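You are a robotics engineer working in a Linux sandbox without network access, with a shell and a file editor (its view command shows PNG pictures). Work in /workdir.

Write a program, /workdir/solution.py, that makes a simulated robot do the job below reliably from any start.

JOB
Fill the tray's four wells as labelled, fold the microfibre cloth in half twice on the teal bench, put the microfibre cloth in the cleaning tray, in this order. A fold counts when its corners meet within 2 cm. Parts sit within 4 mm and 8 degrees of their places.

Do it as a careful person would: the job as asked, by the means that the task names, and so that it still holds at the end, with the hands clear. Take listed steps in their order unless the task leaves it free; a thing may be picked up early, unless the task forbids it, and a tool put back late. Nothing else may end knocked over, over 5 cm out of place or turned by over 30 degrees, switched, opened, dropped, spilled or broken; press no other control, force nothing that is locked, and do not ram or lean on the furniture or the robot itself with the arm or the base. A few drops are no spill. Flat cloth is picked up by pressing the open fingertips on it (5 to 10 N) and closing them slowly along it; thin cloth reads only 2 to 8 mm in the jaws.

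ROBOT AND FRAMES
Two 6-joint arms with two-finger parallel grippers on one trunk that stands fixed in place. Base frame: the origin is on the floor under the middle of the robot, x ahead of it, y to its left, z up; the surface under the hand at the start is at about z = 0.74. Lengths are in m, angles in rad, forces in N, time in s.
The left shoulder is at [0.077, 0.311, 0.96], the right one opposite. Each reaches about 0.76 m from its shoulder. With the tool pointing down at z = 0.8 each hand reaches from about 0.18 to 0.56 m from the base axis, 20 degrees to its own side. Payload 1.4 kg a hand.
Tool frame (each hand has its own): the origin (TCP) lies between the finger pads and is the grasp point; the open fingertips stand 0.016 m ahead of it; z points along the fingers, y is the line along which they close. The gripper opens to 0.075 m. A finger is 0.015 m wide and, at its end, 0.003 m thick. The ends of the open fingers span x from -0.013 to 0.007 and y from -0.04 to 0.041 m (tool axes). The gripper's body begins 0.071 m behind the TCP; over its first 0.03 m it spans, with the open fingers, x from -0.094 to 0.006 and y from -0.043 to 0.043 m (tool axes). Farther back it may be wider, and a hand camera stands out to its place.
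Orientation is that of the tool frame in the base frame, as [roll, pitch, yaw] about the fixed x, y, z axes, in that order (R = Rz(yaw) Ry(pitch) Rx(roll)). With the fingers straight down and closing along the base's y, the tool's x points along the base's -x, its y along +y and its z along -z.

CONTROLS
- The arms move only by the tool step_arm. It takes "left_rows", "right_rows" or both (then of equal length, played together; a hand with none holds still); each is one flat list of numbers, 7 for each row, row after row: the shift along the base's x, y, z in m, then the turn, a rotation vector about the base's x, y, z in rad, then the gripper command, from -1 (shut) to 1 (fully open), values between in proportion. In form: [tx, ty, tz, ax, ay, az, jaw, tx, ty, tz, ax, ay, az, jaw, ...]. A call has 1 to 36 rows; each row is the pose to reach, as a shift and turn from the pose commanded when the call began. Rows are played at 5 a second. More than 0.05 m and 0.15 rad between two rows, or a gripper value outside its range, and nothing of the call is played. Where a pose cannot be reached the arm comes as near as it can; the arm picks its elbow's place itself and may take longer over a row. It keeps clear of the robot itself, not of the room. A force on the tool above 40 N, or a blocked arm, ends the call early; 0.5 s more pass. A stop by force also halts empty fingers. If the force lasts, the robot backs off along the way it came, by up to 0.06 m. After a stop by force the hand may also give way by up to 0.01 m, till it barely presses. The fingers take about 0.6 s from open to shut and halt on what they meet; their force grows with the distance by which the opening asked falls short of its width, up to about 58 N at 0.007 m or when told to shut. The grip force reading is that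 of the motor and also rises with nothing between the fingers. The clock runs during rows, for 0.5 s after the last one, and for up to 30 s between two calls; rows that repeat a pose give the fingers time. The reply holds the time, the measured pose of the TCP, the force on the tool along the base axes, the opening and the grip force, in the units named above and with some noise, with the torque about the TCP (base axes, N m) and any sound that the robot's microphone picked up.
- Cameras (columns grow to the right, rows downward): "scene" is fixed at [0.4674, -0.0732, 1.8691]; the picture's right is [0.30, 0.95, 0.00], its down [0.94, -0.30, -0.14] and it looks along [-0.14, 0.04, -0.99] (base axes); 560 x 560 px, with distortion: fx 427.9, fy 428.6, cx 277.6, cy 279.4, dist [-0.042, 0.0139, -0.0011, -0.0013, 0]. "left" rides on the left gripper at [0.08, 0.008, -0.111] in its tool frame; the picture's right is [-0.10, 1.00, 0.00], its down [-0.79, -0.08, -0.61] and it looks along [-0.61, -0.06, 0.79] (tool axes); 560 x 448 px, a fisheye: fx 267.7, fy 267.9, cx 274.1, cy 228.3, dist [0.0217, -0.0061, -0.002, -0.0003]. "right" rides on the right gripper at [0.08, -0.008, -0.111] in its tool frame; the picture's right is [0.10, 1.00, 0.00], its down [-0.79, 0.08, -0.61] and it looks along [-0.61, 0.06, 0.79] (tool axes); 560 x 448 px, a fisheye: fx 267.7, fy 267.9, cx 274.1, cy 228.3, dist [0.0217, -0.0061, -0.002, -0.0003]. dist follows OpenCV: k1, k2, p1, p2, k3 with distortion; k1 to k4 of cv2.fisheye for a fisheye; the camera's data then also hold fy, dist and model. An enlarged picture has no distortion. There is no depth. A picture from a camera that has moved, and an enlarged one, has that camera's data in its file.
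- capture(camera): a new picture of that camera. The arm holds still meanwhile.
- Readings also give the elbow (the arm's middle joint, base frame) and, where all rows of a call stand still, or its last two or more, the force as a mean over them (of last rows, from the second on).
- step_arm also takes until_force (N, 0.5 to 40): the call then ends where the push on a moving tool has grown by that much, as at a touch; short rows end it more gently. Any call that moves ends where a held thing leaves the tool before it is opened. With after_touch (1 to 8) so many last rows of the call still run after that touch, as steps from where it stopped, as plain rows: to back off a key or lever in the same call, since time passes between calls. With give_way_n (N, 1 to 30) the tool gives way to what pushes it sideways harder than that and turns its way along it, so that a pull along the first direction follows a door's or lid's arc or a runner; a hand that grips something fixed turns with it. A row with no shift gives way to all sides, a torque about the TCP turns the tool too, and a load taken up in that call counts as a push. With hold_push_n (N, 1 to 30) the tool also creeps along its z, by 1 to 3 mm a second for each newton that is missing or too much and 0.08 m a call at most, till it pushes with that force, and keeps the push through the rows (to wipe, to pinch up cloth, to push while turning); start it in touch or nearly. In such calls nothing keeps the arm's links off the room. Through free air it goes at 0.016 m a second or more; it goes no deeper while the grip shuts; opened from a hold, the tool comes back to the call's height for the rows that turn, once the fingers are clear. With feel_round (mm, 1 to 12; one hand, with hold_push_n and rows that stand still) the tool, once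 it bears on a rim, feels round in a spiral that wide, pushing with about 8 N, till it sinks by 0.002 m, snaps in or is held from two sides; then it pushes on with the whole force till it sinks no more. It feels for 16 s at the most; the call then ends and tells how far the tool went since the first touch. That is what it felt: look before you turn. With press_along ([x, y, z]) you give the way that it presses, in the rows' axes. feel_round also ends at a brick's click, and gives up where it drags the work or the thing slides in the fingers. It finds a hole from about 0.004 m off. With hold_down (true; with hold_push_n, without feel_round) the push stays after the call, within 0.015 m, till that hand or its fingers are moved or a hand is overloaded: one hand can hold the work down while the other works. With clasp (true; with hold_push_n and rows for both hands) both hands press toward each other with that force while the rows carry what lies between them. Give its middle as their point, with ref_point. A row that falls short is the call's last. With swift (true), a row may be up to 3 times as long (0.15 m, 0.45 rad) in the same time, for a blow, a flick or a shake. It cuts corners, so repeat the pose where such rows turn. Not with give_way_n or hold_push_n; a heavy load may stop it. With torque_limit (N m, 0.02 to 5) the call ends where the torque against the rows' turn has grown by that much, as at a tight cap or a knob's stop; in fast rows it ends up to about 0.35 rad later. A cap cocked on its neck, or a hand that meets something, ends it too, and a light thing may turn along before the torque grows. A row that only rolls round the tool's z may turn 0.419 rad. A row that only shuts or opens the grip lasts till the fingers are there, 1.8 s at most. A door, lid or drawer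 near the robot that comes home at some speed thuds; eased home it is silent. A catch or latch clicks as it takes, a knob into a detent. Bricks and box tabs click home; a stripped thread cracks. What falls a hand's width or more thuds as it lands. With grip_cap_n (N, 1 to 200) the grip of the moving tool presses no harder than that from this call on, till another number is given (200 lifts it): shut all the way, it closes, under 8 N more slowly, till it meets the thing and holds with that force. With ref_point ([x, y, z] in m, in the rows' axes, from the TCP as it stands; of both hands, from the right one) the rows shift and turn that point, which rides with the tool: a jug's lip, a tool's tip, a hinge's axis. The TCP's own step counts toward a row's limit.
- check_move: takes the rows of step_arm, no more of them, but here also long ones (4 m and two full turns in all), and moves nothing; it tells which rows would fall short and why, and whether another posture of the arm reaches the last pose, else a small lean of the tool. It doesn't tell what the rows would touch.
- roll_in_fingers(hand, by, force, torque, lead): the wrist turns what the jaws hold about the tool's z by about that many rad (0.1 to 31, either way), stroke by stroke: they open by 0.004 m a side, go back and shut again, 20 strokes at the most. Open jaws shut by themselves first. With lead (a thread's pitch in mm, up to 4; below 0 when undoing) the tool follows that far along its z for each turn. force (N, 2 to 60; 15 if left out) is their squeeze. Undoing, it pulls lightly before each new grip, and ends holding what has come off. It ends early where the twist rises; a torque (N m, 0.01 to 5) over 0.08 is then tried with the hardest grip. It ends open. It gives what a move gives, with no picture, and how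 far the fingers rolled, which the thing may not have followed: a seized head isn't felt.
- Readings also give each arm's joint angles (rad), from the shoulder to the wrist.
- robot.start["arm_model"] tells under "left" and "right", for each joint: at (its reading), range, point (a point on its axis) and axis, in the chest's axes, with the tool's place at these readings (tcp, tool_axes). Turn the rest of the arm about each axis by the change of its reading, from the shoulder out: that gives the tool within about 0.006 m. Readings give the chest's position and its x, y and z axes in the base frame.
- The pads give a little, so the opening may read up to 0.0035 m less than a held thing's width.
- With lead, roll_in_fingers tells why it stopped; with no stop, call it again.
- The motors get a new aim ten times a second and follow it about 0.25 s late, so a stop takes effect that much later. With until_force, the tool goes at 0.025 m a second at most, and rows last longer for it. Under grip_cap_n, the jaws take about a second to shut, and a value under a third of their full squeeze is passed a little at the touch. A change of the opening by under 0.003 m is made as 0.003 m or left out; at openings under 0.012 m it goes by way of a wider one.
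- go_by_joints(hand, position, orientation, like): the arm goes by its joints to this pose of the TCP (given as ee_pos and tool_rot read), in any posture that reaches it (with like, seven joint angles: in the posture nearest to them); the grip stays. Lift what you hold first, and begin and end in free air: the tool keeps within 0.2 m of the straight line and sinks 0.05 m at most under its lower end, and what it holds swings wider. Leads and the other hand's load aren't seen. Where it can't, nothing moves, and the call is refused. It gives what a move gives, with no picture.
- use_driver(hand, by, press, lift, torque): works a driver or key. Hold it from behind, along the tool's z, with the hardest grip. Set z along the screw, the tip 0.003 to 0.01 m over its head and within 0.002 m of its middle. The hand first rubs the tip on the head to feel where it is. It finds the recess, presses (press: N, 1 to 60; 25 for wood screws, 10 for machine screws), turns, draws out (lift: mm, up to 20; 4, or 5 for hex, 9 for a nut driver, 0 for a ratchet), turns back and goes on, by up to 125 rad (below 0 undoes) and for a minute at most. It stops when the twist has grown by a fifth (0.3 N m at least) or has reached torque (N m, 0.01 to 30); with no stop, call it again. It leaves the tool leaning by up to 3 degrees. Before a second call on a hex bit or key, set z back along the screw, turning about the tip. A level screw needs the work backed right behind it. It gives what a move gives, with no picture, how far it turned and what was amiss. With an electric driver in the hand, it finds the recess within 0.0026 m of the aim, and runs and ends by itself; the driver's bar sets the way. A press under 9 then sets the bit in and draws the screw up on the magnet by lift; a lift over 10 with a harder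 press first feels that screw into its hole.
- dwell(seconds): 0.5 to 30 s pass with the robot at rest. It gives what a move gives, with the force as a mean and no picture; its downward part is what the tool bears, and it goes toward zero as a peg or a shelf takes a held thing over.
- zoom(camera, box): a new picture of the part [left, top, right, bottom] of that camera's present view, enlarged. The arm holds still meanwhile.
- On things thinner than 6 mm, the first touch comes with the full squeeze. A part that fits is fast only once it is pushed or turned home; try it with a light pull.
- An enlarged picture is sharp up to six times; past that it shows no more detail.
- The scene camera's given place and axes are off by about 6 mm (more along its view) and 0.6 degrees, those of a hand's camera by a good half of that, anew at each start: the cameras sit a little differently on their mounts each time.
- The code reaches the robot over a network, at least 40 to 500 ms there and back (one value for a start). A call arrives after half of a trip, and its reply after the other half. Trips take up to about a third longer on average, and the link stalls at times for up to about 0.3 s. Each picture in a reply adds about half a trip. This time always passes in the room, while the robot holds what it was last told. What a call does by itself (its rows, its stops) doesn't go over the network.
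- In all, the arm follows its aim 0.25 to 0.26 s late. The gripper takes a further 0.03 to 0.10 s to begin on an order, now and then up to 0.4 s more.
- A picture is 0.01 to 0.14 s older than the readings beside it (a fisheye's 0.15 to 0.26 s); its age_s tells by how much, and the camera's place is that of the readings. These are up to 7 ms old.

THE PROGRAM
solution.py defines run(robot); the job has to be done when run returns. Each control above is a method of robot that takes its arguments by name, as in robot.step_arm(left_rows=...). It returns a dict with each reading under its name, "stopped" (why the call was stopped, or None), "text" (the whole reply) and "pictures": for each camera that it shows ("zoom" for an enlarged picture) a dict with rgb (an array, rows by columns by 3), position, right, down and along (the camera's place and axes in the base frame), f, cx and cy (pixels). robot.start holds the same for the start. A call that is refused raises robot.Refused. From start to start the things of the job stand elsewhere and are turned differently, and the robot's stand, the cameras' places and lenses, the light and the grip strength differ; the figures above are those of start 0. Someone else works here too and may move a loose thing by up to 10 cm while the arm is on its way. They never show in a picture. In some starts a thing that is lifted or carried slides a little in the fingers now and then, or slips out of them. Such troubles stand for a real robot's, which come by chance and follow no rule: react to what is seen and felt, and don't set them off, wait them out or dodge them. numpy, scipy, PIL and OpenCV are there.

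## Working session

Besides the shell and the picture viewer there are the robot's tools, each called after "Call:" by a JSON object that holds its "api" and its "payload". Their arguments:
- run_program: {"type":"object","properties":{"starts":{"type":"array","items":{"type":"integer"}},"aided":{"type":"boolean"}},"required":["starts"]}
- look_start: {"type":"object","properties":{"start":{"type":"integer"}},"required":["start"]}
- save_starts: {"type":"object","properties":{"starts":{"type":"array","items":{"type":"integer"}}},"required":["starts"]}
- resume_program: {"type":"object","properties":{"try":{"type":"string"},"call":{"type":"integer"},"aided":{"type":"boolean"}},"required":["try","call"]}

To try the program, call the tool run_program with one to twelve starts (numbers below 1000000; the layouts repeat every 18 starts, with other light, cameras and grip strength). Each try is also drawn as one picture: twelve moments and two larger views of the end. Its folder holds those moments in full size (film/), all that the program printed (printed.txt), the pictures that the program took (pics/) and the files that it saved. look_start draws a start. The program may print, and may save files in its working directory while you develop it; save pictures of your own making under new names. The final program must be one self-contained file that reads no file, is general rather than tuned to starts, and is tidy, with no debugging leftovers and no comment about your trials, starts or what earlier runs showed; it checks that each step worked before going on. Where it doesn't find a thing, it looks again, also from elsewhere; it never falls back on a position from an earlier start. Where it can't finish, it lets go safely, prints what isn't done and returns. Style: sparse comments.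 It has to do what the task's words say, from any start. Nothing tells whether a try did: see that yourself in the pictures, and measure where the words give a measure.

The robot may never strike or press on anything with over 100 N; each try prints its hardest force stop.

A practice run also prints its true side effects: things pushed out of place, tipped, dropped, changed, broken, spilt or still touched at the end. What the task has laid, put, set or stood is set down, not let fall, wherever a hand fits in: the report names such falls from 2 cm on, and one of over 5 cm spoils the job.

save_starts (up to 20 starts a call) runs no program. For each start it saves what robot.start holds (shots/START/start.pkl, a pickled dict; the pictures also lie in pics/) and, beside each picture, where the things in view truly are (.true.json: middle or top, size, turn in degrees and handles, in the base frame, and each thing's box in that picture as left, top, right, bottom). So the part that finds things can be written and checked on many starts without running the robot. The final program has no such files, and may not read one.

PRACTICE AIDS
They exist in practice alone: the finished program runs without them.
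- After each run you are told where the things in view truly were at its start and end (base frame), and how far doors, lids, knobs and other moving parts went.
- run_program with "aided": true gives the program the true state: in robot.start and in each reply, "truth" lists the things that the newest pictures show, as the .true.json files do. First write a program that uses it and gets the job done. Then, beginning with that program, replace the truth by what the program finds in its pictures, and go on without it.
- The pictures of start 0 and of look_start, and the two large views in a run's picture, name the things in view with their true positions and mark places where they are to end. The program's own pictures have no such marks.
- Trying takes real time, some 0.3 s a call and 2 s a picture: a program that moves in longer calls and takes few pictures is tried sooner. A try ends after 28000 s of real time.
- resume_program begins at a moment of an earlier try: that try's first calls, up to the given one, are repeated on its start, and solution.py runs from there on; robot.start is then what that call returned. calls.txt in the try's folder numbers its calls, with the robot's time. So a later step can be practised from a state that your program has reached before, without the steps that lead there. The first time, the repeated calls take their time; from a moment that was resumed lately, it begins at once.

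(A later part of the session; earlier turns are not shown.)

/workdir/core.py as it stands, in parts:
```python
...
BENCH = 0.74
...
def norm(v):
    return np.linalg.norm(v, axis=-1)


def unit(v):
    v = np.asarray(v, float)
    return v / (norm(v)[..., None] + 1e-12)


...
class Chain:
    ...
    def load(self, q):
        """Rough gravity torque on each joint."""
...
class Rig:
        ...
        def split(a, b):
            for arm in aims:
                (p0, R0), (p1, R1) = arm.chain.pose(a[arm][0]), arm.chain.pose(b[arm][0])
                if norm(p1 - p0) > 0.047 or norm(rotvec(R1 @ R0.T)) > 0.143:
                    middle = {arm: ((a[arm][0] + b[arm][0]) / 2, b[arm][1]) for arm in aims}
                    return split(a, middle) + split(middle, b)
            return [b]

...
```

View /workdir/tmp/m.png

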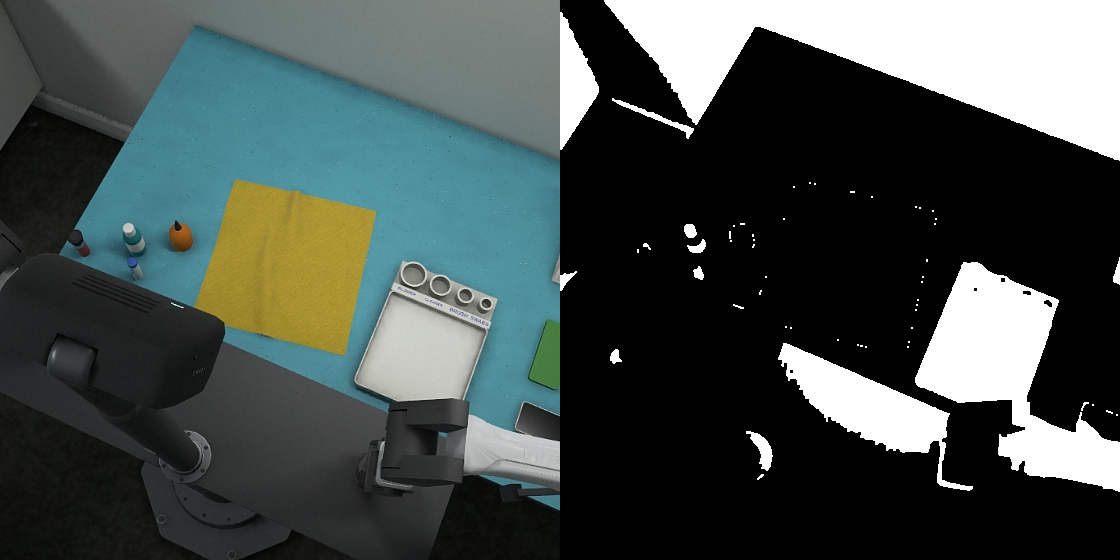

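```bash
cd /workdir; cat > t12.py <<'E'
from core import *
import glob,pickle,re
for run in sorted(glob.glob('runs/158_start*')+glob.glob('runs/162_start*')):
    e=[l for l in open(run+'/dev.txt') if l.startswith('END')]
    out=[]
    for f in sorted(glob.glob(run+'/dump_*_arch.pkl'),key=lambda f:int(f.split('_')[-2])):
        _,edge,_=pickle.load(open(f,'rb')); way=unit(edge[-1]-edge[0]); b=(edge-(edge[0]+edge[-1])/2)@way; h=edge[:,2]-BENCH
        out.append('%d:%+d/%+d c%d'%(norm(edge[-1]-edge[0])*1e3,b[h.argmax()]*1e3,np.average(b,weights=np.maximum(h-h.max()/2,0)+1e-9)*1e3,h[np.abs(b-0.005)<0.011].min()*1e3))
    print(run[5:],re.search(r'max\s+\d+',e[-1]).group(0),' | '.join(out))
E
python t12.py; grep -n "say(\|save(\|checkpoint(\|dump(" src/[1-6]*.py | cut -c1-170; sed -n 60,78p src/20_cam.py
```

```text
158_start378 max 13 278:+1/+2 c27
158_start379 max 39 270:+15/+15 c20
158_start380 max 318 290:+5/+2 c12 | 271:+15/+12 c4 | 250:+13/+9 c20 | 283:-42/-44 c1 | 262:-39/-41 c4 | 182:-68/-65 c1
158_start381 max 309 291:-20/-21 c1 | 273:-20/-20 c2 | 260:-21/-20 c3 | 287:-19/-16 c3 | 274:-19/-15 c10 | 246:-15/-11 c16
158_start382 max 18 281:+7/+6 c23
158_start383 max 19 274:-1/-1 c24
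158_start384 max 28 268:+5/+6 c34
158_start385 max 53 276:-12/-10 c4 | 255:-13/-11 c8 | 233:-17/-13 c7 | 273:+0/-2 c12 | 251:-3/-5 c14
158_start386 max  9 276:+6/+2 c30
158_start387 max 35 281:+14/+13 c8 | 263:+13/+12 c10 | 246:+8/+5 c38 | 271:-6/+0 c24
158_start388 max 27 271:-4/-1 c29
158_start392 max 18 273:+0/+0 c37 | 270:-11/-4 c26
162_start355 max 16 258:-5/+0 c17
162_start356 max 12 286:+1/+1 c9 | 283:+3/+3 c22
162_start357 max 43 284:-18/-12 c10 | 273:-16/-12 c13
162_start397 max 16 284:+0/+0 c18
162_start398 max 35 283:-12/-9 c11 | 274:-12/-9 c16
162_start399 max 19 282:+1/+2 c26
src/55_wells.py:142:        dump('inspect',view,self.thing,(p,R),self.arm.opening,sunk)
src/55_wells.py:220:        say('     ',np.round((self.thing.foot-mouth)*1e3,1),'tilt',np.round(np.degrees(self.thing.axis[:2]),1),np.round(self.arm.edge(),1))
src/55_wells.py:225:            say('     ',np.round((self.thing.foot-mouth)*1e3,1),'tilt',np.round(np.degrees(self.thing.axis[:2]),1),np.round(self.arm.edge(),1))
src/55_wells.py:240:        say('bottom',np.round((self.thing.foot-mouth)*1e3,1),'tilt',np.round(np.degrees(self.thing.axis[:2]),1),self.arm.force)
src/55_wells.py:242:        say('  seen',np.round((self.thing.foot-mouth)*1e3,1),'tilt',np.round(np.degrees(self.thing.axis[:2]),1),np.round(self.thing.quality,2),truth(s
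src/55_wells.py:253:            self.follow(); say('settled',np.round((self.thing.foot-mouth)*1e3,1),'tilt',np.round(np.degrees(self.thing.axis[:2]),1),'q',np.round(self.
src/55_wells.py:263:        view=rig.look(arm, thing.bounds(0.02)); save(view,'in%d'%thing.well)
src/55_wells.py:266:        say('stowed',thing.stowed,np.round((thing.foot - mouth + Tray.DEPTH * UP)*1e3,1),np.round(thing.quality,2),truth(rig,thing))
src/55_wells.py:316:            dump('rest',view,thing,span); say(thing.quality,truth(rig,thing))
src/55_wells.py:343:        say('picked',thing.name,arm.name,'open %.1f'%(arm.opening*1e3),'grip',arm.grip,'seat',np.round(hold.foot*1e3,1),np.round(np.degrees(hold.axis)
src/55_wells.py:350:            checkpoint(hold,room.rig,'w%d'%thing.well)
src/55_wells.py:354:        say('seat',np.round(hold.foot*1e3,1),np.round(np.degrees(hold.axis),1))
src/55_wells.py:390:        say('==',thing.name,None if thing.foot is None else np.round(thing.middle()*1e3).astype(int),np.round(thing.axis,2),truth(rig,thing),'t',rig.r
src/55_wells.py:397:            print(f'Trying again: {trouble}.'); say('TROUBLE',trouble)
        px = self.project(points).reshape(-1, 2)
        size = np.array(self.rgb.shape[1::-1]) - 1
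        half = np.clip(np.ptp(px, axis=0).max() / 2 + margin, 35, size.min() / 2)
        mid = np.clip((px.min(0) + px.max(0)) / 2, half, size - half)
        return [int(v) for v in np.r_[mid - half, mid + half]]


def sample(image, pixels):
    flat = np.asarray(pixels, np.float32).reshape(-1, 2)
    padded = np.zeros((-(-len(flat) // 1000) * 1000, 2), np.float32)
    padded[:len(flat)] = flat
    out = cv2.remap(image, padded.reshape(-1, 1000, 2), None, cv2.INTER_LINEAR, borderMode=cv2.BORDER_REPLICATE)
    return out.reshape(len(padded), -1)[:len(flat)].reshape(np.shape(pixels)[:-1] + image.shape[2:])


def channels(rgb, blur=3):
    return np.moveaxis(cv2.medianBlur(rgb, blur).astype(np.float32) + 2, -1, 0)
```

```bash
cd /workdir && wc -l src/*.py && cat build.sh && cat src/70_fold.py
```

```text
   143 src/10_base.py
   192 src/20_cam.py
   456 src/30_arm.py
   155 src/40_fit.py
   141 src/45_things.py
   110 src/50_room.py
   402 src/55_wells.py
    92 src/60_sheet.py
   480 src/70_fold.py
  2171 total
#!/bin/bash
cd /workdir
(cat src/10_base.py; echo "from harness import say,save,checkpoint,truth,dump,cloth_truth,corners,rel"; cat src/[2-8]*.py) > core.py
# ---------------------------------------------------------------- handling the cloth

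VARIANT={}
SIDE = 0.317
LAYER = 0.0013
WIDE = 0.074
CLAMP_SHY = 0.003


def left_of(ahead):
    return heading(ahead + np.pi / 2)


def toe(R):
    """From the TCP to the fingertips' lowest point."""
    return R @ [np.clip(0.0015 - 0.08 * R[2, 0], -0.004, 0.007), 0.0, 0.0155]


def fingertips(arm):
    p, R = arm.pose()
    return p + toe(R)


def bear_on(rig, poses, force):
    """Lower hands to poses at which the fingertips touch, and push; returns the aims that do so."""
    aims = {}
    for arm, (p, R) in poses.items():
        steps = arm.aims(line(arm.state(), (p, R, arm.jaw), 0.006))
        push = arm.strain(-force * UP)
        aims[arm] = steps + [(steps[-1][0] + push * min(1, k / 3), arm.jaw) for k in range(1, 6)]
    rig.send(aims, free=False, grip_cap_n=200)
    return {arm: steps[-1][0] for arm, steps in aims.items()}


def land(rig, spots, jaw, force, sheet=None):
    """Press the fingertips on spots of a sheet, given with the hands' rotations."""
    poses = {arm: (spot - toe(R), R) for arm, (spot, R) in spots.items()}
    rig.swing({arm: (at(p, 0.85), R, jaw) for arm, (p, R) in poses.items()})
    for arm in poses:
        rig.look(arm)
    rig.play({arm: route([arm.state(), (p + 0.03 * UP, R, jaw)]) + line((p + 0.03 * UP, R, jaw), (p + 0.007 * UP, R, jaw), 0.008)
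              for arm, (p, R) in poses.items()})
    rig.settle({arm: (p + 0.005 * UP, R) for arm, (p, R) in poses.items()}, 0.001, 4)
    if sheet:
        sheet.check_unmoved()
    return bear_on(rig, poses, force)


def gather(rig, aims, pace, wait=None):
    """Close the fingers slowly while they push; a stop drops the push, so it is put back."""
    for _ in range(5):
        starts = {arm: arm.opening + 3 * pace * (arm is wait) for arm in aims}
        count = int(max(starts.values()) / pace) + 5
        if not rig.send({arm: [(aim, float(np.clip(starts[arm] - k * pace, 0, arm.opening))) for k in range(count)]
                         for arm, aim in aims.items()}, free=False):
            return
        wait = None


def unpinch(rig, arms):
    """Open pinches while they push on the bench, which spreads the gathered cloth again."""
    aims = bear_on(rig, {arm: (at(fingertips(arm), BENCH + LAYER) - toe(R), R) for arm in arms for R in [arm.pose()[1]]}, 5)
    for _ in range(3):
        if not rig.send({arm: [(aim, min(WIDE, arm.opening + 0.008 * k)) for k in range(1, 12)] for arm, aim in aims.items()}, free=False):
            break
    rig.rise(*arms)


def work_fingers(rig, arm, pin, R, jaw, force):
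    """Bring the pushing fingers slowly to an opening, while the left one stays on its spot."""
    push = arm.strain(-force * UP)
    for _ in range(4):
        jaws = [*np.linspace(arm.opening, jaw, int(abs(arm.opening - jaw) / 0.004) + 2)[1:], jaw, jaw, jaw, jaw]
        aims = arm.aims([(pin - toe(R) - width / 2 * R[:, 1], R, width) for width in jaws])
        if not rig.send({arm: [(aim + push, width) for aim, width in aims]}, free=False):
            return


def holding(arm, layers=1):
    return 0.0008 * layers < arm.opening < 0.016


class Grip:
    """Hands on one edge of the cloth, moved as one through stations.

    A station is the fingertips' middle, the cloth's heading and the fingers' lean along it.
    """

    def __init__(self, rig, arms, ahead):
        self.rig, self.arms = rig, arms
        middle, back = np.mean([fingertips(arm) for arm in arms], axis=0), rot(-ahead * UP)
        self.seats = {arm: (back @ (arm.pose()[0] - middle), back @ arm.pose()[1]) for arm in arms}
        self.station = np.r_[middle, ahead, 0.0]

    def poses(self, station):
        turns = {arm: rot(station[3] * UP) @ rot([0, -station[4] * (0.7 if arm.side > 0 else 1), 0]) for arm in self.arms}
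        return {arm: (station[:3] + turns[arm] @ p, turns[arm] @ R, 0.0) for arm, (p, R) in self.seats.items()}

    def reaches(self, station):
        return all(reaches(arm, [pose], 0.006) for arm, pose in self.poses(station).items())

    def carry(self, stations, step=0.02):
        """Go through stations, leaning more where the reach needs it."""
        rows = [self.station]
        for goal in stations:
            change = goal - rows[-1]
            count = int(max(norm(change[:3]) / step, np.abs(change[3:5]).max() / 0.07)) + 1
            rows += list(rows[-1] + change * np.arange(1, count + 1)[:, None] / count)
        rows = np.array(rows[1:])
        for row in rows:
            while not self.reaches(row) and row[4] < 1.1:
                row[4] += 0.05
        apart = np.abs(np.arange(len(rows))[:, None] - np.arange(len(rows)))
        rows[:, 4] = (rows[:, 4] - 0.07 * apart).max(1)
        stop = self.rig.play({arm: [self.poses(row)[arm] for row in rows] for arm in self.arms})
        self.station = rows[-1]
        self.check(stop)

    def swerve(self, middle, ahead):
        """Draw the edge round to a new middle and heading while the hands keep their own."""
        paths = {arm: [] for arm in self.arms}
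        for arm, (p, R, _) in self.poses(self.station).items():
            tips = p + toe(R) - self.station[:3]
            for s in np.arange(1, 21) / 20:
                turned = rot(s * (ahead - self.station[3]) * UP) @ tips
                paths[arm].append((p + s * (middle - self.station[:3]) + turned - tips, R, 0.0))
        self.station[3] = ahead
        self.check(self.rig.play(paths))

    def check(self, stop):
        if stop and stop != 'out of reach':
            raise Trouble(stop)
        if not all(holding(arm) for arm in self.arms):
            raise Trouble('the cloth is not in the hand')

    def let_go(self, jaw):
        opened = {arm: (p + jaw / 2 * abs(R[2, 1]) * UP, R, jaw) for arm in self.arms for p, R in [arm.pose()]}
        if self.rig.play({arm: line(arm.state(), pose, rows=4) for arm, pose in opened.items()}, rest=2):
            self.rig.grip({arm: jaw for arm in self.arms})
        back = -heading(self.station[3])
        self.rig.play({arm: route([arm.state(), (p - 0.03 * R[:, 2] + 0.02 * back, R, jaw),
                                   (p - 0.03 * R[:, 2] + 0.02 * back + 0.04 * arm.side * Y * (arm.side > 0) + 0.08 * UP, R, jaw)], step=0.012)
                       for arm, (p, R, _) in opened.items()})


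def upright(arm, spot, yaw=None):
    """The hand's rotation that reaches a spot with the least lean."""
    out = unit(at(spot - arm.shoulder, 0))
    leans = [rot(lean * np.cross(out, UP)) @ tool(bearing(out) if yaw is None else yaw) for lean in (0.12, 0.3, 0.5, 0.7)]
    return next((R for R in leans if reaches(arm, [(spot + h * UP, R, 0) for h in (0.015, 0.11)], 0.015)), leans[-1])


def slide(rig, sheet, paths, jaw=0.0, force=5):
    """Press on a sheet and drag it; a path holds the fingertips' places with the hand's rotations."""
    land(rig, {arm: path[0] for arm, path in paths.items()}, jaw, force, sheet)
    aims = {}
    for arm, path in paths.items():
        p, R = arm.pose()
        poses = [(at(spot, fingertips(arm)[2]) - toe(Q), Q, jaw) for spot, Q in path[1:]]
        steps, push = arm.aims(route([(p, R, jaw)] + poses, step=0.008, turn=0.06)), arm.strain(-force * UP)
        aims[arm] = [(aim + push, jaw) for aim, _ in steps + steps[-1:] * 2]
    rig.send(aims, free=False)
    rig.rise(*paths)


def draw_near(room, sheet, goal):
    """Slide the open cloth to a place with two fingertips."""
    shift, paths = at(goal - sheet.centre, 0), {}
    for arm, corner in zip(room.rig.arms, sheet.corners):
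        spot = at(corner + 0.03 * (sheet.along - arm.side * sheet.across), BENCH + LAYER)
        while room.margin(spot + shift) < 0.02 or (spot + shift)[0] < 0.29:
            spot += 0.005 * sheet.along
        R = upright(arm, spot)
        paths[arm] = [(spot, R), (spot + shift + 0.007 * unit(shift), R)]
    slide(room.rig, sheet, paths)


def spread(rig, strip):
    """Pull the folded cloth's ends apart."""
    ends = strip.corners[[0, 3]].mean(0), strip.corners[[1, 2]].mean(0)
    way, slack = unit(ends[0] - ends[1]), SIDE - norm(ends[0] - ends[1])
    paths = {}
    for arm, end, share, yaw in zip(rig.arms, ends, (0.6, 0.4), (bearing(strip.along) - 0.3, None)):
        spot = at(end - arm.side * 0.03 * way, BENCH + 2 * LAYER)
        pull = arm.side * (share * slack + 0.008) * way
        R = upright(arm, spot + pull * (arm is rig.right), yaw)
        paths[arm] = [(spot, R), (spot + pull, R)]
    slide(rig, strip, paths)


def first_pinches(rig, sheet):
    ahead = bearing(sheet.along)
    return {arm: (at(ends.mean(0) - arm.side * 0.022 * sheet.across, BENCH + LAYER), tool(ahead - arm.side * np.pi / 2, tilt))
            for arm, ends, tilt in zip(rig.arms, (sheet.corners[[0, 3]], sheet.corners[[1, 2]]), (-0.03, 0.14))}


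def within_reach(room, sheet):
    return all(reaches(arm, [(spot + h * UP, R, 0) for h in (0.016, 0.12)], 0.012)
               and room.hand_clearance([(spot - toe(R) + 0.002 * UP, R, WIDE)]) > 0.005
               for arm, (spot, R) in first_pinches(room.rig, sheet).items())


def first_fold(room, sheet):
    """Pinch the middle line at both ends, lift it and lay the two halves down together."""
    rig = room.rig
    gather(rig, land(rig, first_pinches(rig, sheet), WIDE, 8, sheet), 0.005, wait=rig.right)
    say('pinched',*[round(a.opening*1e3,1) for a in rig.arms])
    if not all(holding(arm, 3) for arm in rig.arms):
        unpinch(rig, rig.arms)
        raise Trouble('the fingers slipped on the cloth')
    grip = Grip(rig, rig.arms, bearing(sheet.along))
    grip.carry([grip.station + [0, 0, 0.15, 0, 0]], 0.015)
    lay_first(room, grip)


def lay_first(room, grip):
    end = np.array([0.412, np.clip(room.tray.p[1] + 0.335, 0.04, 0.075), BENCH])
    lay = [np.r_[end + run * heading(0.8) + height * UP, 0.8, 0.65]
           for run, height in ((0.2, 0.155), (0.195, 0.128), (0.12, 0.103), (0, 0.014))]
    grip.carry(lay[:1])
    grip.carry(lay[1:], 0.012)
    grip.swerve(np.array([end[0] + 0.04, end[1] - 0.04, BENCH + 0.012]), 1.19)
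    grip.let_go(0.03)


def flat(ahead):
    """The left hand on its side, to close on an edge that runs along the heading ahead."""
    return rot(ahead * UP) @ rot([-1.05, 0, 0]) @ DOWN


def blade(p, R, jaw):
    """The pose that has the lower finger's leading corner at a point."""
    return p - R @ [0.008, jaw / 2, 0.017], R, jaw


def open_edge(rig, strip):
    """The strip's open edge as the scene camera shows it, from its left corner to its right, bridged where hidden."""
    view = rig.overhead(strip.frame); save(view,'edge%d'%rig.robot.n)
    rings = outlines(view, BENCH + 0.002)
    if not rings:
        raise Trouble('the cloth is not to be seen')
    left, right = (sharp_corner(max(rings, key=lambda ring: (ring @ way).max()), way)
                   for way in (strip.along + 0.7 * strip.across, strip.along - 0.7 * strip.across))
    points, way = np.vstack(rings), unit(right - left)
    beside_bench = sample(ndimage.binary_dilation(teal(view.rgb), iterations=3).astype(np.float32), view.project(points)) > 0.5
    run, out = (points - left) @ way, (points - left) @ np.cross(UP, way)
    length = norm(right - left)
    seen = beside_bench & (out > -0.004) & (run > 0.004) & (run < length - 0.004)
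    runs = np.linspace(0, length, 300)
    outs = np.full(len(runs), -1.0)
    np.maximum.at(outs, np.searchsorted(runs, run[seen]), out[seen])
    outs[[0, -1]] = 0
    outs = np.interp(runs, runs[outs > -1], outs[outs > -1])
    return left + runs[:, None] * way + outs[:, None] * np.cross(UP, way)


def face_edge(rig, middle, ahead):
    """Bring the left camera in front of the open edge."""
    arm = rig.left
    for turn in ahead + np.arange(0, 1, 0.05):
        pose = at(middle, 0.82) + 0.09 * left_of(turn), tool(turn - np.pi / 2, 0.7), OPEN
        if reaches(arm, [pose], 0.01):
            rig.swing({arm: pose})
            rig.look(arm)
            return
    raise OutOfReach('the left hand cannot reach the open edge')


def edge_in_space(rig, edge, tag=None):
    """Where the left camera sees the cloth begin, along the scene camera's lines of sight to the edge."""
    middle = edge[len(edge) // 2]
    view = rig.look(rig.left, edge[norm(edge - middle) < 0.075] + 0.012 * UP)
    if tag: save(view,tag)
    _, g, b = cv2.GaussianBlur(view.rgb.astype(np.float32), (0, 0), 1.2).transpose(2, 0, 1)
    mask = (b + 2 < 0.75 * g) & (g > 0.13 * np.percentile(g, 75))
    heights = np.arange(-0.006, 0.07, 0.0005)
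    sight = rig.scene.p - edge
    lines = edge[:, None] + (sight / sight[:, 2:])[:, None] * heights[:, None]
    seen = ndimage.binary_opening(sample(mask.astype(np.float32), view.project(lines)) > 0.5, np.ones((1, 2)))
    first = np.where(view.inside(view.project(edge), 3) & seen.any(1), seen.argmax(1), 12)
    out = ndimage.gaussian_filter1d(lines[np.arange(len(edge)), ndimage.median_filter(first, 5)], 2, axis=0, mode='nearest')
    if tag:
        im=view.rgb.copy()
        for u in view.project(out): cv2.circle(im,tuple(int(k) for k in u),1,(255,0,0),-1)
        cv2.imwrite(tag+'_m.png',im[...,::-1]); dump(tag,edge,out,view)
    return out


class SecondGrip(Grip):
    """The right hand's pinch on the folded edge and the left hand's clamp on the open one.

    The pinch has drawn a loop into the jaws, so the clamp leads it by that much, at the station's last angle from above.
    """

    LOOP = 0.033

    def __init__(self, rig, ahead, span):
        self.rig, self.arms, self.span = rig, rig.arms, span
        self.turns = [rot(-ahead * UP) @ arm.pose()[1] for arm in rig.arms]
        self.station = np.r_[fingertips(rig.right) + (span / 2 - 0.012) * left_of(ahead), ahead, 0.0, 0.0]

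    def poses(self, station):
        middle, (ahead, lean, swing) = station[:3], station[3:]
        left, right = (rot(ahead * UP) @ rot([0, -share * lean, 0]) @ R for share, R in zip((0.3, 1), self.turns))
        half = self.span / 2 * left_of(ahead)
        lead = self.LOOP * (np.cos(swing) * UP - np.sin(swing) * heading(ahead))
        tips = rot(ahead * UP) @ rot([0, -lean, 0]) @ toe(self.turns[1])
        return {self.rig.left: blade(middle + half + lead, left, 0.0), self.rig.right: (middle - half - tips, right, 0.0)}

    def let_go(self, jaw):
        left, right = self.arms
        (p, R), (q, Q) = left.pose(), right.pose()
        tip, out, back = p + R @ [0.008, 0, 0.017], left_of(self.station[3] - 0.1), -heading(self.station[3])
        q = q + jaw / 2 * abs(Q[2, 1]) * UP
        self.rig.play({left: line(left.state(), blade(tip, R, 0.016), rows=4), right: line(right.state(), (q, Q, jaw), rows=4)}, rest=2)
        q = q - 0.03 * Q[:, 2] + 0.02 * back
        self.rig.play({left: route([left.state(), blade(tip + 0.035 * out, R, 0.016), blade(tip + 0.05 * out + 0.08 * UP, R, 0.016)], step=0.012),
                       right: route([right.state(), (q, Q, jaw), (q + 0.01 * back + 0.08 * UP, Q, jaw)], step=0.012)})


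def start_ruck(room, strip):
    """Push up a small ruck in the open edge, so that it will arch there."""
    rig, arm = room.rig, room.rig.left
    middle, way = strip.corners[2:].mean(0), unit(strip.corners[2] - strip.corners[3])
    spot = at(middle + VARIANT['shift'] * way - 0.018 * strip.along, BENCH + 2 * LAYER)
    R = tool(bearing(way) - np.pi / 2, 0.1)
    aim = land(rig, {arm: (spot, R)}, 0.048, 8, strip)[arm]
    rig.send({arm: [(aim, max(VARIANT['ruck'], 0.048 - 0.003 * k)) for k in range(1, 8)]}, free=False)
    say('seeded',np.round((fingertips(arm)-spot)@rot(bearing(way)*UP)*1e3,1),'open %.1f'%(arm.opening*1e3),cloth_truth(rig,bearing(way),True))
    rig.move(arm, arm.pose()[0] + 0.04 * UP, R, step=0.008)
    rig.park(arm)
    save(rig.overhead(strip.frame),'seed')


def pinch_fold(room, strip):
    """Pinch the middle of the folded edge."""
    rig, arm = room.rig, room.rig.right
    spot = at(strip.centre - (strip.depth / 2 - 0.02) * strip.along, BENCH + 2 * LAYER)
    gather(rig, land(rig, {arm: (spot, tool(bearing(strip.along), 0.6))}, WIDE, 9), 0.012)
    say('pinched',round(arm.opening*1e3,1),cloth_truth(rig,bearing(strip.along),True))
    checkpoint((room,strip),rig,'o')


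def raise_arch(room, strip):
    """Lift the pinch until the open edge arches; returns a point under the edge's middle, and the edge's heading."""
    rig, arm = room.rig, room.rig.right
    p, R = arm.pose()
    for height in np.arange(0.036, 0.075, 0.005):
        if rig.move(arm, p + height * UP, R, 0.0, step=0.008) or not holding(arm, 3):
            raise Trouble('the fingers missed the cloth')
        rig.park(rig.left)
        edge = open_edge(rig, strip)
        say('lift',round(height*1e3),int(norm(edge[-1]-edge[0])*1e3))
        if norm(edge[-1] - edge[0]) > SIDE - 0.029:
            continue
        if norm(edge[-1] - edge[0]) < SIDE - 0.062:
            break
        gap = 0.012
        way = unit(edge[-1] - edge[0])
        face_edge(rig, strip.centre + strip.depth / 2 * strip.along, bearing(-strip.across))
        edge = edge_in_space(rig, edge, 'arch'); cv2.imwrite('arch%d.png'%round(height*1e3),cv2.imread('arch_m.png'))
        beyond = (edge - (edge[0] + edge[-1]) / 2) @ way + CLAMP_SHY
        room_below = edge[np.abs(beyond - 0.008) < 0.011, 2].min() - BENCH
        say('arch',round(height,3),'sep',int(norm(edge[-1]-edge[0])*1e3),'apex',int(beyond[edge[:,2].argmax()]*1e3),int((edge[:,2].max()-BENCH)*1e3),'clear',int(room_below*1e3))
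        if room_below > gap:
            return at(edge[np.abs(beyond).argmin()], BENCH + max(room_below - 0.011, 0.005)), bearing(way)
    raise Trouble('the open edge does not rise')


def clamp_edge(room, strip, middle, ahead):
    """Clamp both layers of the open edge and lift them; returns how far the edge's middle lies beyond the clamp."""
    rig, arm = room.rig, room.rig.left
    spot, turn = at(middle, BENCH + 0.005), ahead
    while not reaches(arm, [blade(spot + z * UP + out * left_of(turn), flat(turn), WIDE) for z in (0, 0.06) for out in (0.04, -0.02)], 0.003):
        turn += 0.03
        if turn > ahead + 0.9:
            raise OutOfReach('the left hand cannot reach the open edge')
    R, into = flat(turn), -left_of(turn)
    rig.swing({arm: blade(spot - 0.035 * into + 0.05 * UP, R, WIDE)})
    rig.move(arm, *blade(spot - 0.025 * into + 0.004 * UP, R, WIDE), step=0.015)
    rig.settle({arm: blade(spot - 0.015 * into, R, WIDE)}, 0.001, 3)
    rig.move(arm, *blade(spot + 0.016 * into, R, WIDE), step=0.006)
    top = middle + 0.016 * into
    rig.move(arm, *blade(top, R, WIDE), step=0.006)
    for _ in range(3):
        jaw = arm.opening
        if not rig.play({arm: [blade(top, R, jaw * max(0, 1 - k / 8)) for k in range(1, 11)]}, free=False):
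            break
    rig.move(arm, *blade(at(top, max(top[2] + 0.015, BENCH + 0.06)), R, 0.0), step=0.008)
    if arm.opening < 0.002:
        raise Trouble('the fingers missed the open edge')
    edge, (p, R) = open_edge(rig, strip), arm.pose()
    way = unit(edge[-1] - edge[0]); tip=p+R@[0.008,0,0.001]
    off = ((edge[0] + edge[-1]) / 2 - p - R @ [0.008, 0, 0.001]) @ way - 0.003
    say('level',int((tip[2]-BENCH)*1e3),'true',np.round((corners(rig)[[3,0,2,1]]-tip)@way*1e3),'seen',np.round((edge[[0,-1]]-tip)@way*1e3,1),'off %.1f'%(off*1e3),'hands',np.round((tip-fingertips(rig.right))@way*1e3,1),'open %.1f'%(arm.opening*1e3))
    return off


def let_down(rig):
    """Lower what the hands hold to the bench, open them and draw them back."""
    low = [arm for arm in rig.arms if arm.pose()[0][2] < BENCH + 0.2]
    shut = [arm for arm in low if arm.jaw < 0.01]
    lying = [arm for arm in low if abs(arm.pose()[1][2, 1]) > 0.5]
    try:
        if shut:
            drops = {arm: max(0.0, fingertips(arm)[2] - BENCH - 0.012) for arm in shut}
            rig.play({arm: line(arm.state(), (arm.pose()[0] - drop * UP, arm.pose()[1], arm.jaw), 0.012) for arm, drop in drops.items()})
        for arm in lying:
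            p, R = arm.pose()
            tip, out, jaw = p + R @ [0.008, arm.opening / 2, 0.017], -unit(at(R[:, 2], 0)), max(arm.jaw, 0.018)
            rig.play({arm: line(arm.state(), blade(tip, R, jaw), rows=4)}, rest=2)
            rig.play({arm: route([arm.state(), blade(tip + 0.04 * out, R, jaw), blade(tip + 0.05 * out + 0.08 * UP, R, jaw)], step=0.012)})
        pinching = [arm for arm in shut if arm not in lying and holding(arm)]
        if pinching:
            unpinch(rig, pinching)
    except OutOfReach:
        rig.grip({arm: max(arm.jaw, 0.03) for arm in low})


def second_fold(room, strip, within):
    """Lift the strip by the middles of both long edges and lay its halves down together."""
    rig = room.rig
    start_ruck(room, strip)
    pinch_fold(room, strip)
    middle, ahead = raise_arch(room, strip)
    if abs(clamp_edge(room, strip, middle, ahead)) > within:
        raise Trouble('the clamp is not on the middle of the open edge')
    grip = SecondGrip(rig, ahead, strip.depth - 0.039)
    rig.play({arm: line(arm.state(), pose, 0.01, rows=6) for arm, pose in grip.poses(grip.station).items()})
    checkpoint((room,strip,grip),rig,'g2')
    lay_second(room, grip)


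def lay_second(room, grip):
    end = np.array([0.34, 0.06, BENCH])
    while room.margin(end) < 0.052:
        end[0] += 0.002
    grip.carry([np.r_[at(grip.station, BENCH + 0.15), grip.station[3:]]], 0.015)
    lay = [np.r_[end + run * X + height * UP, 0, lean, swing] for run, height, lean, swing in
           ((0.245, 0.15, 0.1, 0), (0.245, 0.112, 0.1, 0), (0.16, 0.092, 0.2, 0.1), (0.095, 0.055, 0.45, 0.7),
            (0.04, 0.018, 0.75, 1.35), (0, 0.012, 0.8, 1.45))]
    grip.carry(lay[:2])
    cloth_truth(room.rig,0,True); p,R=room.rig.left.pose(); say('hang',np.round((corners(room.rig)-p-R@[0.008,0,0.001])*1e3).astype(int).T.tolist(),np.round((corners(room.rig)[:,2]-BENCH)*1e3))
    grip.carry(lay[2:], 0.012)
    grip.let_go(0.036)


def tow_path(room, start, ahead):
    """The right hand's way into the basin, turning as the packet trails behind it."""
    stations = [start, start + 0.022 * UP - 0.012 * heading(ahead)]
    stations += [room.tray.place(Tray.BASIN + [0, y, z]) for y, z in
                 ((0.135, 0.038), (0.06, 0.036), (-0.03, 0.022), (-0.072, 0.005))]
    tail, path = at(start, 0) + 0.11 * heading(ahead), []
    for p, _, _ in route([(station, DOWN, 0) for station in stations], step=0.008):
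        way, out = unit(tail - at(p, 0)), unit(at(p - room.rig.right.shoulder, 0))
        tail = at(p, 0) + 0.11 * way
        R = rot(0.15 * np.cross(out, UP)) @ tool(min(bearing(way), bearing(out) + 1.9))
        path.append((p - toe(R), R, 0.0))
    return path


def tow_into_tray(room, packet):
    """Pinch the packet at its last fold, gathering only its closed side, and draw it over the rim into the basin."""
    rig, arm, ahead = room.rig, room.rig.right, bearing(packet.along)
    along, across = np.array([packet.along, packet.across]) @ (packet.points - packet.centre).T
    jaw,inset,side=VARIANT['tow']
    nose = np.percentile(along[(np.abs(across + 0.015) < 0.035) & (along < 0)], 70)
    pin, R = at(packet.centre + (nose + inset) * packet.along + side * packet.across, BENCH + 0.003), tool(ahead, 0.15)
    land(rig, {arm: (pin - jaw / 2 * R[:, 1], R)}, jaw, 9, packet)
    work_fingers(rig, arm, pin, R, 0.0, 9)
    rel(rig,'took','t0'); say('pin',np.round((fingertips(arm)-pin)@rot(ahead*UP)*1e3))
    if not holding(arm, 3):
        raise Trouble('the fingers missed the cloth')
    path = tow_path(room, fingertips(arm), ahead)
    stop = rig.play({arm: path}); rel(rig,'in %s'%stop,'t2')
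    p, R = arm.pose()
    pin = at(fingertips(arm), BENCH + Tray.FLOOR + 0.003)
    bear_on(rig, {arm: (pin - toe(R), R)}, 5)
    work_fingers(rig, arm, pin, R, jaw - 0.01, 5)
    rig.move(arm, arm.pose()[0] + 0.08 * UP, step=0.01)
```

```bash
cd /workdir && cat dev.py && cat src/60_sheet.py && cat harness.py
```

```text
import sys; sys.path.insert(0,'/workdir')
from core import *
from harness import *
def plough(rig):
    L=rig.left; rig.overhead()
    todo=sorted([np.array(rig.robot.truth[n]['centre']) for n in ('air blower','screen cleaner','dust brush','swab tube') if n in rig.robot.truth],key=lambda p:-p[1])
    for p in todo:
        if p[1]>0.42 or p[0]<0.27 or p[0]>0.63: continue
        R=tool(0,0.2 if p[0]<0.48 else 0.75); a=np.array([p[0],p[1]-0.06,0.765]); b=np.array([p[0]-0.02,0.49,0.765])
        try:
            rig.swing({L:(a+0.11*UP,R,0.0)}); rig.play({L:route([L.state(),(a,R,0.0),(b,R,0.0),(b+0.11*UP,R,0.0)],step=0.04)},rest=0)
        except Trouble as e: say(e)
def bare(robot):
    rig=Rig(Spy(robot)); rig.calibrate(); room=Room(rig); room.find_tray(); plough(rig)
    for t in room.things: t.stowed=True
    room.set_tray(room.tray); return room
def tell(tag,s,true=True): say(tag,np.round(s.centre[:2]*1e3),np.round([s.depth*1e3,s.width*1e3,np.degrees(bearing(s.along)),s.area*1e3]),s.is_rectangle(0.015),cloth_truth(s.rig,bearing(s.along)) if true else '')
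def fold1(room):
    rig=room.rig
    for _ in range(5):
        s=Sheet(rig); tell('sheet',s,False)
        try:
            if within_reach(room,s): first_fold(room,s); break
            draw_near(room,s,np.array([0.45,np.clip(s.centre[1],room.tray.p[1]+0.31,0.08),0]))
        except Trouble as e: say('AGAIN',e); let_down(rig)
    s=Sheet(rig,1.22); save(s.view,'strip'); tell('STRIP',s); checkpoint((room,s),rig,'f1'); return s
def fold2(room,s,tols):
    rig=room.rig
    for tol in tols:
        try:
            second_fold(room,s,tol); break
        except Trouble as e:
            say('AGAIN',e); let_down(rig)
            for k in range(3):
                s=Sheet(rig,1.22); tell('pleat',s); save(s.view,'pl%d'%k)
                if min(norm(s.corners[3]-s.corners[2]),norm(s.corners[0]-s.corners[1])+0.008)>SIDE-0.012 or k==2: break
                spread(rig,s)
    s=Sheet(room.rig); save(s.view,'e'); tell('END',s); checkpoint((room,s),room.rig,'f2'); return s
def transfer(room,s):
    rig=room.rig; tow_into_tray(room,s)
    s=Sheet(room.rig); save(s.view,'t3'); rel(rig,'TRAY'); q=(s.points-room.tray.place(Tray.BASIN))@room.tray.R; say('extent',np.round(q.min(0)[:2]*1e3),np.round(q.max(0)[:2]*1e3))
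# ---------------------------------------------------------------- seeing the cloth

def yellow(rgb):
    r, g, b = channels(rgb)
    return (b < 0.7 * g) & (g > 0.66 * r) & (g < 1.04 * r) & (r > 35)


def outlines(view, z=BENCH + 0.001):
    """The outlines of the cloth's visible parts on the bench, counter-clockwise, the largest first."""
    labels, count = ndimage.label(ndimage.binary_opening(yellow(view.rgb)))
    sizes, rings = np.bincount(labels.ravel())[1:], []
    for label in np.argsort(-sizes):
        if sizes[label] < 150:
            break
        mask = ndimage.binary_fill_holes(labels == label + 1).astype(np.float32)
        fine = cv2.resize(cv2.GaussianBlur(mask, (0, 0), 0.6), None, fx=2, fy=2) > 0.4
        contour = max(cv2.findContours(fine.astype(np.uint8), cv2.RETR_EXTERNAL, cv2.CHAIN_APPROX_NONE)[0], key=len)
        ring = view.ground(contour[:, 0] / 2 - 0.25, z)
        rings.append(ring if cv2.contourArea(ring[:, :2].astype(np.float32), True) > 0 else ring[::-1])
    return rings


def sharp_corner(points, outward):
    """The outline's corner that sticks out farthest in a direction."""
    i = np.argmax(points @ outward)
    ring = np.roll(points, -i, 0)
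    lines = []
    for side in (ring[:len(ring) // 2], ring[:len(ring) // 2:-1]):
        reach = np.maximum.accumulate(norm(side - ring[0]))
        near = side[(reach > 0.003) & (reach < 0.016), :2]
        if len(near) < 5:
            return ring[0]
        lines.append((near.mean(0), np.linalg.svd(near - near.mean(0), full_matrices=False)[2][0]))
    (a, u), (b, v) = lines
    M = np.array([u, -v]).T
    if abs(np.linalg.det(M)) < 0.5:
        return ring[0]
    corner = at(a + u * np.linalg.solve(M, b - a)[0], ring[0, 2])
    return corner if norm(corner - ring[0]) < 0.005 else ring[0]


def quad(points, ahead=0.0):
    """Corners near left, near right, far right and far left, as seen along the heading ahead."""
    turn = np.radians(cv2.minAreaRect(points[:, :2].astype(np.float32) * 1000)[2])
    turn = ahead + wrap(4 * (turn - ahead)) / 4
    return np.array([sharp_corner(points, heading(turn + k * np.pi / 4)) for k in (3, 5, 7, 1)])


class Sheet:
    """The cloth as it lies, seen from above with the arms out of the way."""

    def __init__(self, rig, ahead=0.0):
        self.rig = rig
        for _ in range(3):
            rig.park(*rig.arms)
            rings = outlines(rig.overhead())
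            if rings:
                self.frame = np.vstack([rings[0] + 0.03 * way for way in circle(4)])
                self.view = rig.overhead(self.frame)
                rings = outlines(self.view)
                if rings:
                    break
        else:
            raise Trouble('the cloth is not to be seen')
        self.points = rings[0]
        self.area = cv2.contourArea(self.points[:, :2].astype(np.float32) * 1000) / 1e6
        self.face(ahead)

    def face(self, ahead):
        self.corners = near_left, near_right, far_right, far_left = quad(self.points, ahead)
        self.centre = self.corners.mean(0)
        self.across = unit(far_left - far_right + near_left - near_right)
        self.along = np.cross(self.across, UP)
        self.depth = (far_left + far_right - near_left - near_right) @ self.along / 2
        self.width = (far_left + near_left - far_right - near_right) @ self.across / 2
        return self

    def is_rectangle(self, within):
        sides = np.array([[-1, 1], [-1, -1], [1, -1], [1, 1]]) * [self.depth / 2, self.width / 2]
        ideal = self.centre + sides @ np.array([self.along, self.across])
        return norm(self.corners - ideal).max() < within and abs(self.area / (self.depth * self.width) - 1) < 0.08

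    def check_unmoved(self):
        view = self.rig.overhead(self.frame)
        inward = unit(self.centre - self.points)
        inner, outer = (view.project(self.points + way * 0.008 * inward) for way in (1, -1))
        bench, cloth = (mask(view.rgb).astype(np.float32) for mask in (teal, yellow))
        wrong = sample(bench, inner).sum() + sample(cloth, outer).sum()
        if wrong > 0.1 * (sample(cloth, inner).sum() + sample(bench, outer).sum()):
            raise Trouble('the cloth is no longer where it was')


import pickle, numpy as np, time, traceback, os, glob
np.set_printoptions(precision=4,suppress=True,linewidth=200)
def say(*a):
    with open('dev.txt','a') as f: print(*a,file=f)
class Spy:
    def __init__(s,r): s.r=r; s.start=r.start; s.Refused=r.Refused; s.n=0; s.truth={}; s.t=0; s.keep(r.start)
    def keep(s,x):
        for t in x.get('truth',[]) or []: s.truth[t['name']]=t
        s.t=x.get('t',s.t)
    def __getattr__(s,name):
        if name.startswith('__'): raise AttributeError(name)
        f=getattr(s.r,name)
        def g(**k):
            x=f(**k); s.n+=1; s.keep(x); s.last=x
            extra=[l for l in x['text'].split('\n') if not l.startswith(('t:','left_','right_','chest','left joints','right joints','taken','every row')) and 'times;' not in l and not l.startswith('stops so far')]
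            if extra: say(f'   [{s.n} {name} t={s.t}]',extra)
            return x
        return g
def checkpoint(obj,rig,tag):
    r=rig.robot; rig.robot=None
    pickle.dump(obj,open(f'cp_{tag}.pkl','wb')); rig.robot=r
    say('CHECKPOINT',tag,'call',r.n,'t',r.t)
def restore(robot,path):
    obj=pickle.load(open('/workdir/runs/'+path,'rb')); rig=getattr(obj,'rig',obj); rig.robot=Spy(robot)
    import core
    for a in rig.arms: a.__dict__.setdefault('friction',core.FRICTION)
    return obj
def save(view,name):
    import cv2
    cv2.imwrite(name+'.png',view.rgb[...,::-1])
def st(arm,tag=''):
    from core import yaw_tilt
    p,R=arm.pose()
    say(f'{tag} {arm.name[0]} p',p,'yt',np.round(np.degrees(yaw_tilt(R)),1),'roll %.1f'%np.degrees(R[2,1]),'F',arm.force,'open %.1f g %.1f'%(arm.opening*1e3,arm.grip),'lag',np.round((arm.aim-arm.q)*1e3))
def corners(rig): return np.array(rig.robot.truth['microfibre cloth']['own_corners'])
def truth(rig,th):
    t=rig.robot.truth.get(th.name); return 'true %s tilt %s'%(np.round(np.array(t['centre'])*1e3).astype(int),t.get('tilt')) if t else '-'
def dump(tag,*objs):
    n=len(glob.glob('dump_*')); pickle.dump(objs,open(f'dump_{n}_{tag}.pkl','wb'))
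def cloth_truth(rig,th,fresh=False,tag=None):
    from core import rot,UP,at,BENCH
    if fresh or tag:
        t=rig.robot.truth.get('microfibre cloth'); c=np.array(t['centre'] if t else [0.45,0.08,0.74])
        v=rig.overhead(at(c,0.75)+np.array([[0.17,0.17,0],[-0.17,-0.17,0],[0.17,-0.17,0],[-0.17,0.17,0]]))
        if tag: save(v,tag)
    if 'microfibre cloth' not in rig.robot.truth: return '-'
    C=corners(rig); D=np.round((C-C.mean(0))@rot(th*UP)*1e3).astype(int); G=np.linalg.norm(C[:,None]-C[None],axis=-1)*1e3
    return 'max %2d pairs %2d %2d along %s across %s up %s mid %s'%(G.max(),G[0,3],G[1,2],D[:,0],D[:,1],np.round((C[:,2]-BENCH)*1e3).astype(int),np.round(C.mean(0)[:2]*1e3).astype(int))
def startno(): return int(os.getcwd().split('start')[-1].split('_')[0])
def guarded(f):
    def run(robot):
        try: f(robot)
        except Exception: say(traceback.format_exc()[-700:])
    return run
def load(robot,run,tag):
    p=sorted(glob.glob('/workdir/runs/%s_start%d/cp_%s.pkl'%(run,startno(),tag)))[-1]
    obj=pickle.load(open(p,'rb')); first=obj[0] if isinstance(obj,tuple) else obj; getattr(first,'rig',first).robot=Spy(robot); return obj
def rel(rig,tag,pic=None):
    from core import bearing
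    cloth_truth(rig,0,True,pic); C=corners(rig); c=np.array(rig.robot.truth['microfibre cloth']['centre'])
    say(tag,'open %.1f'%(rig.right.opening*1e3),'hd %d'%np.degrees(bearing(C.mean(0)-c)),cloth_truth(rig,bearing(C.mean(0)-c)-0.73))
```

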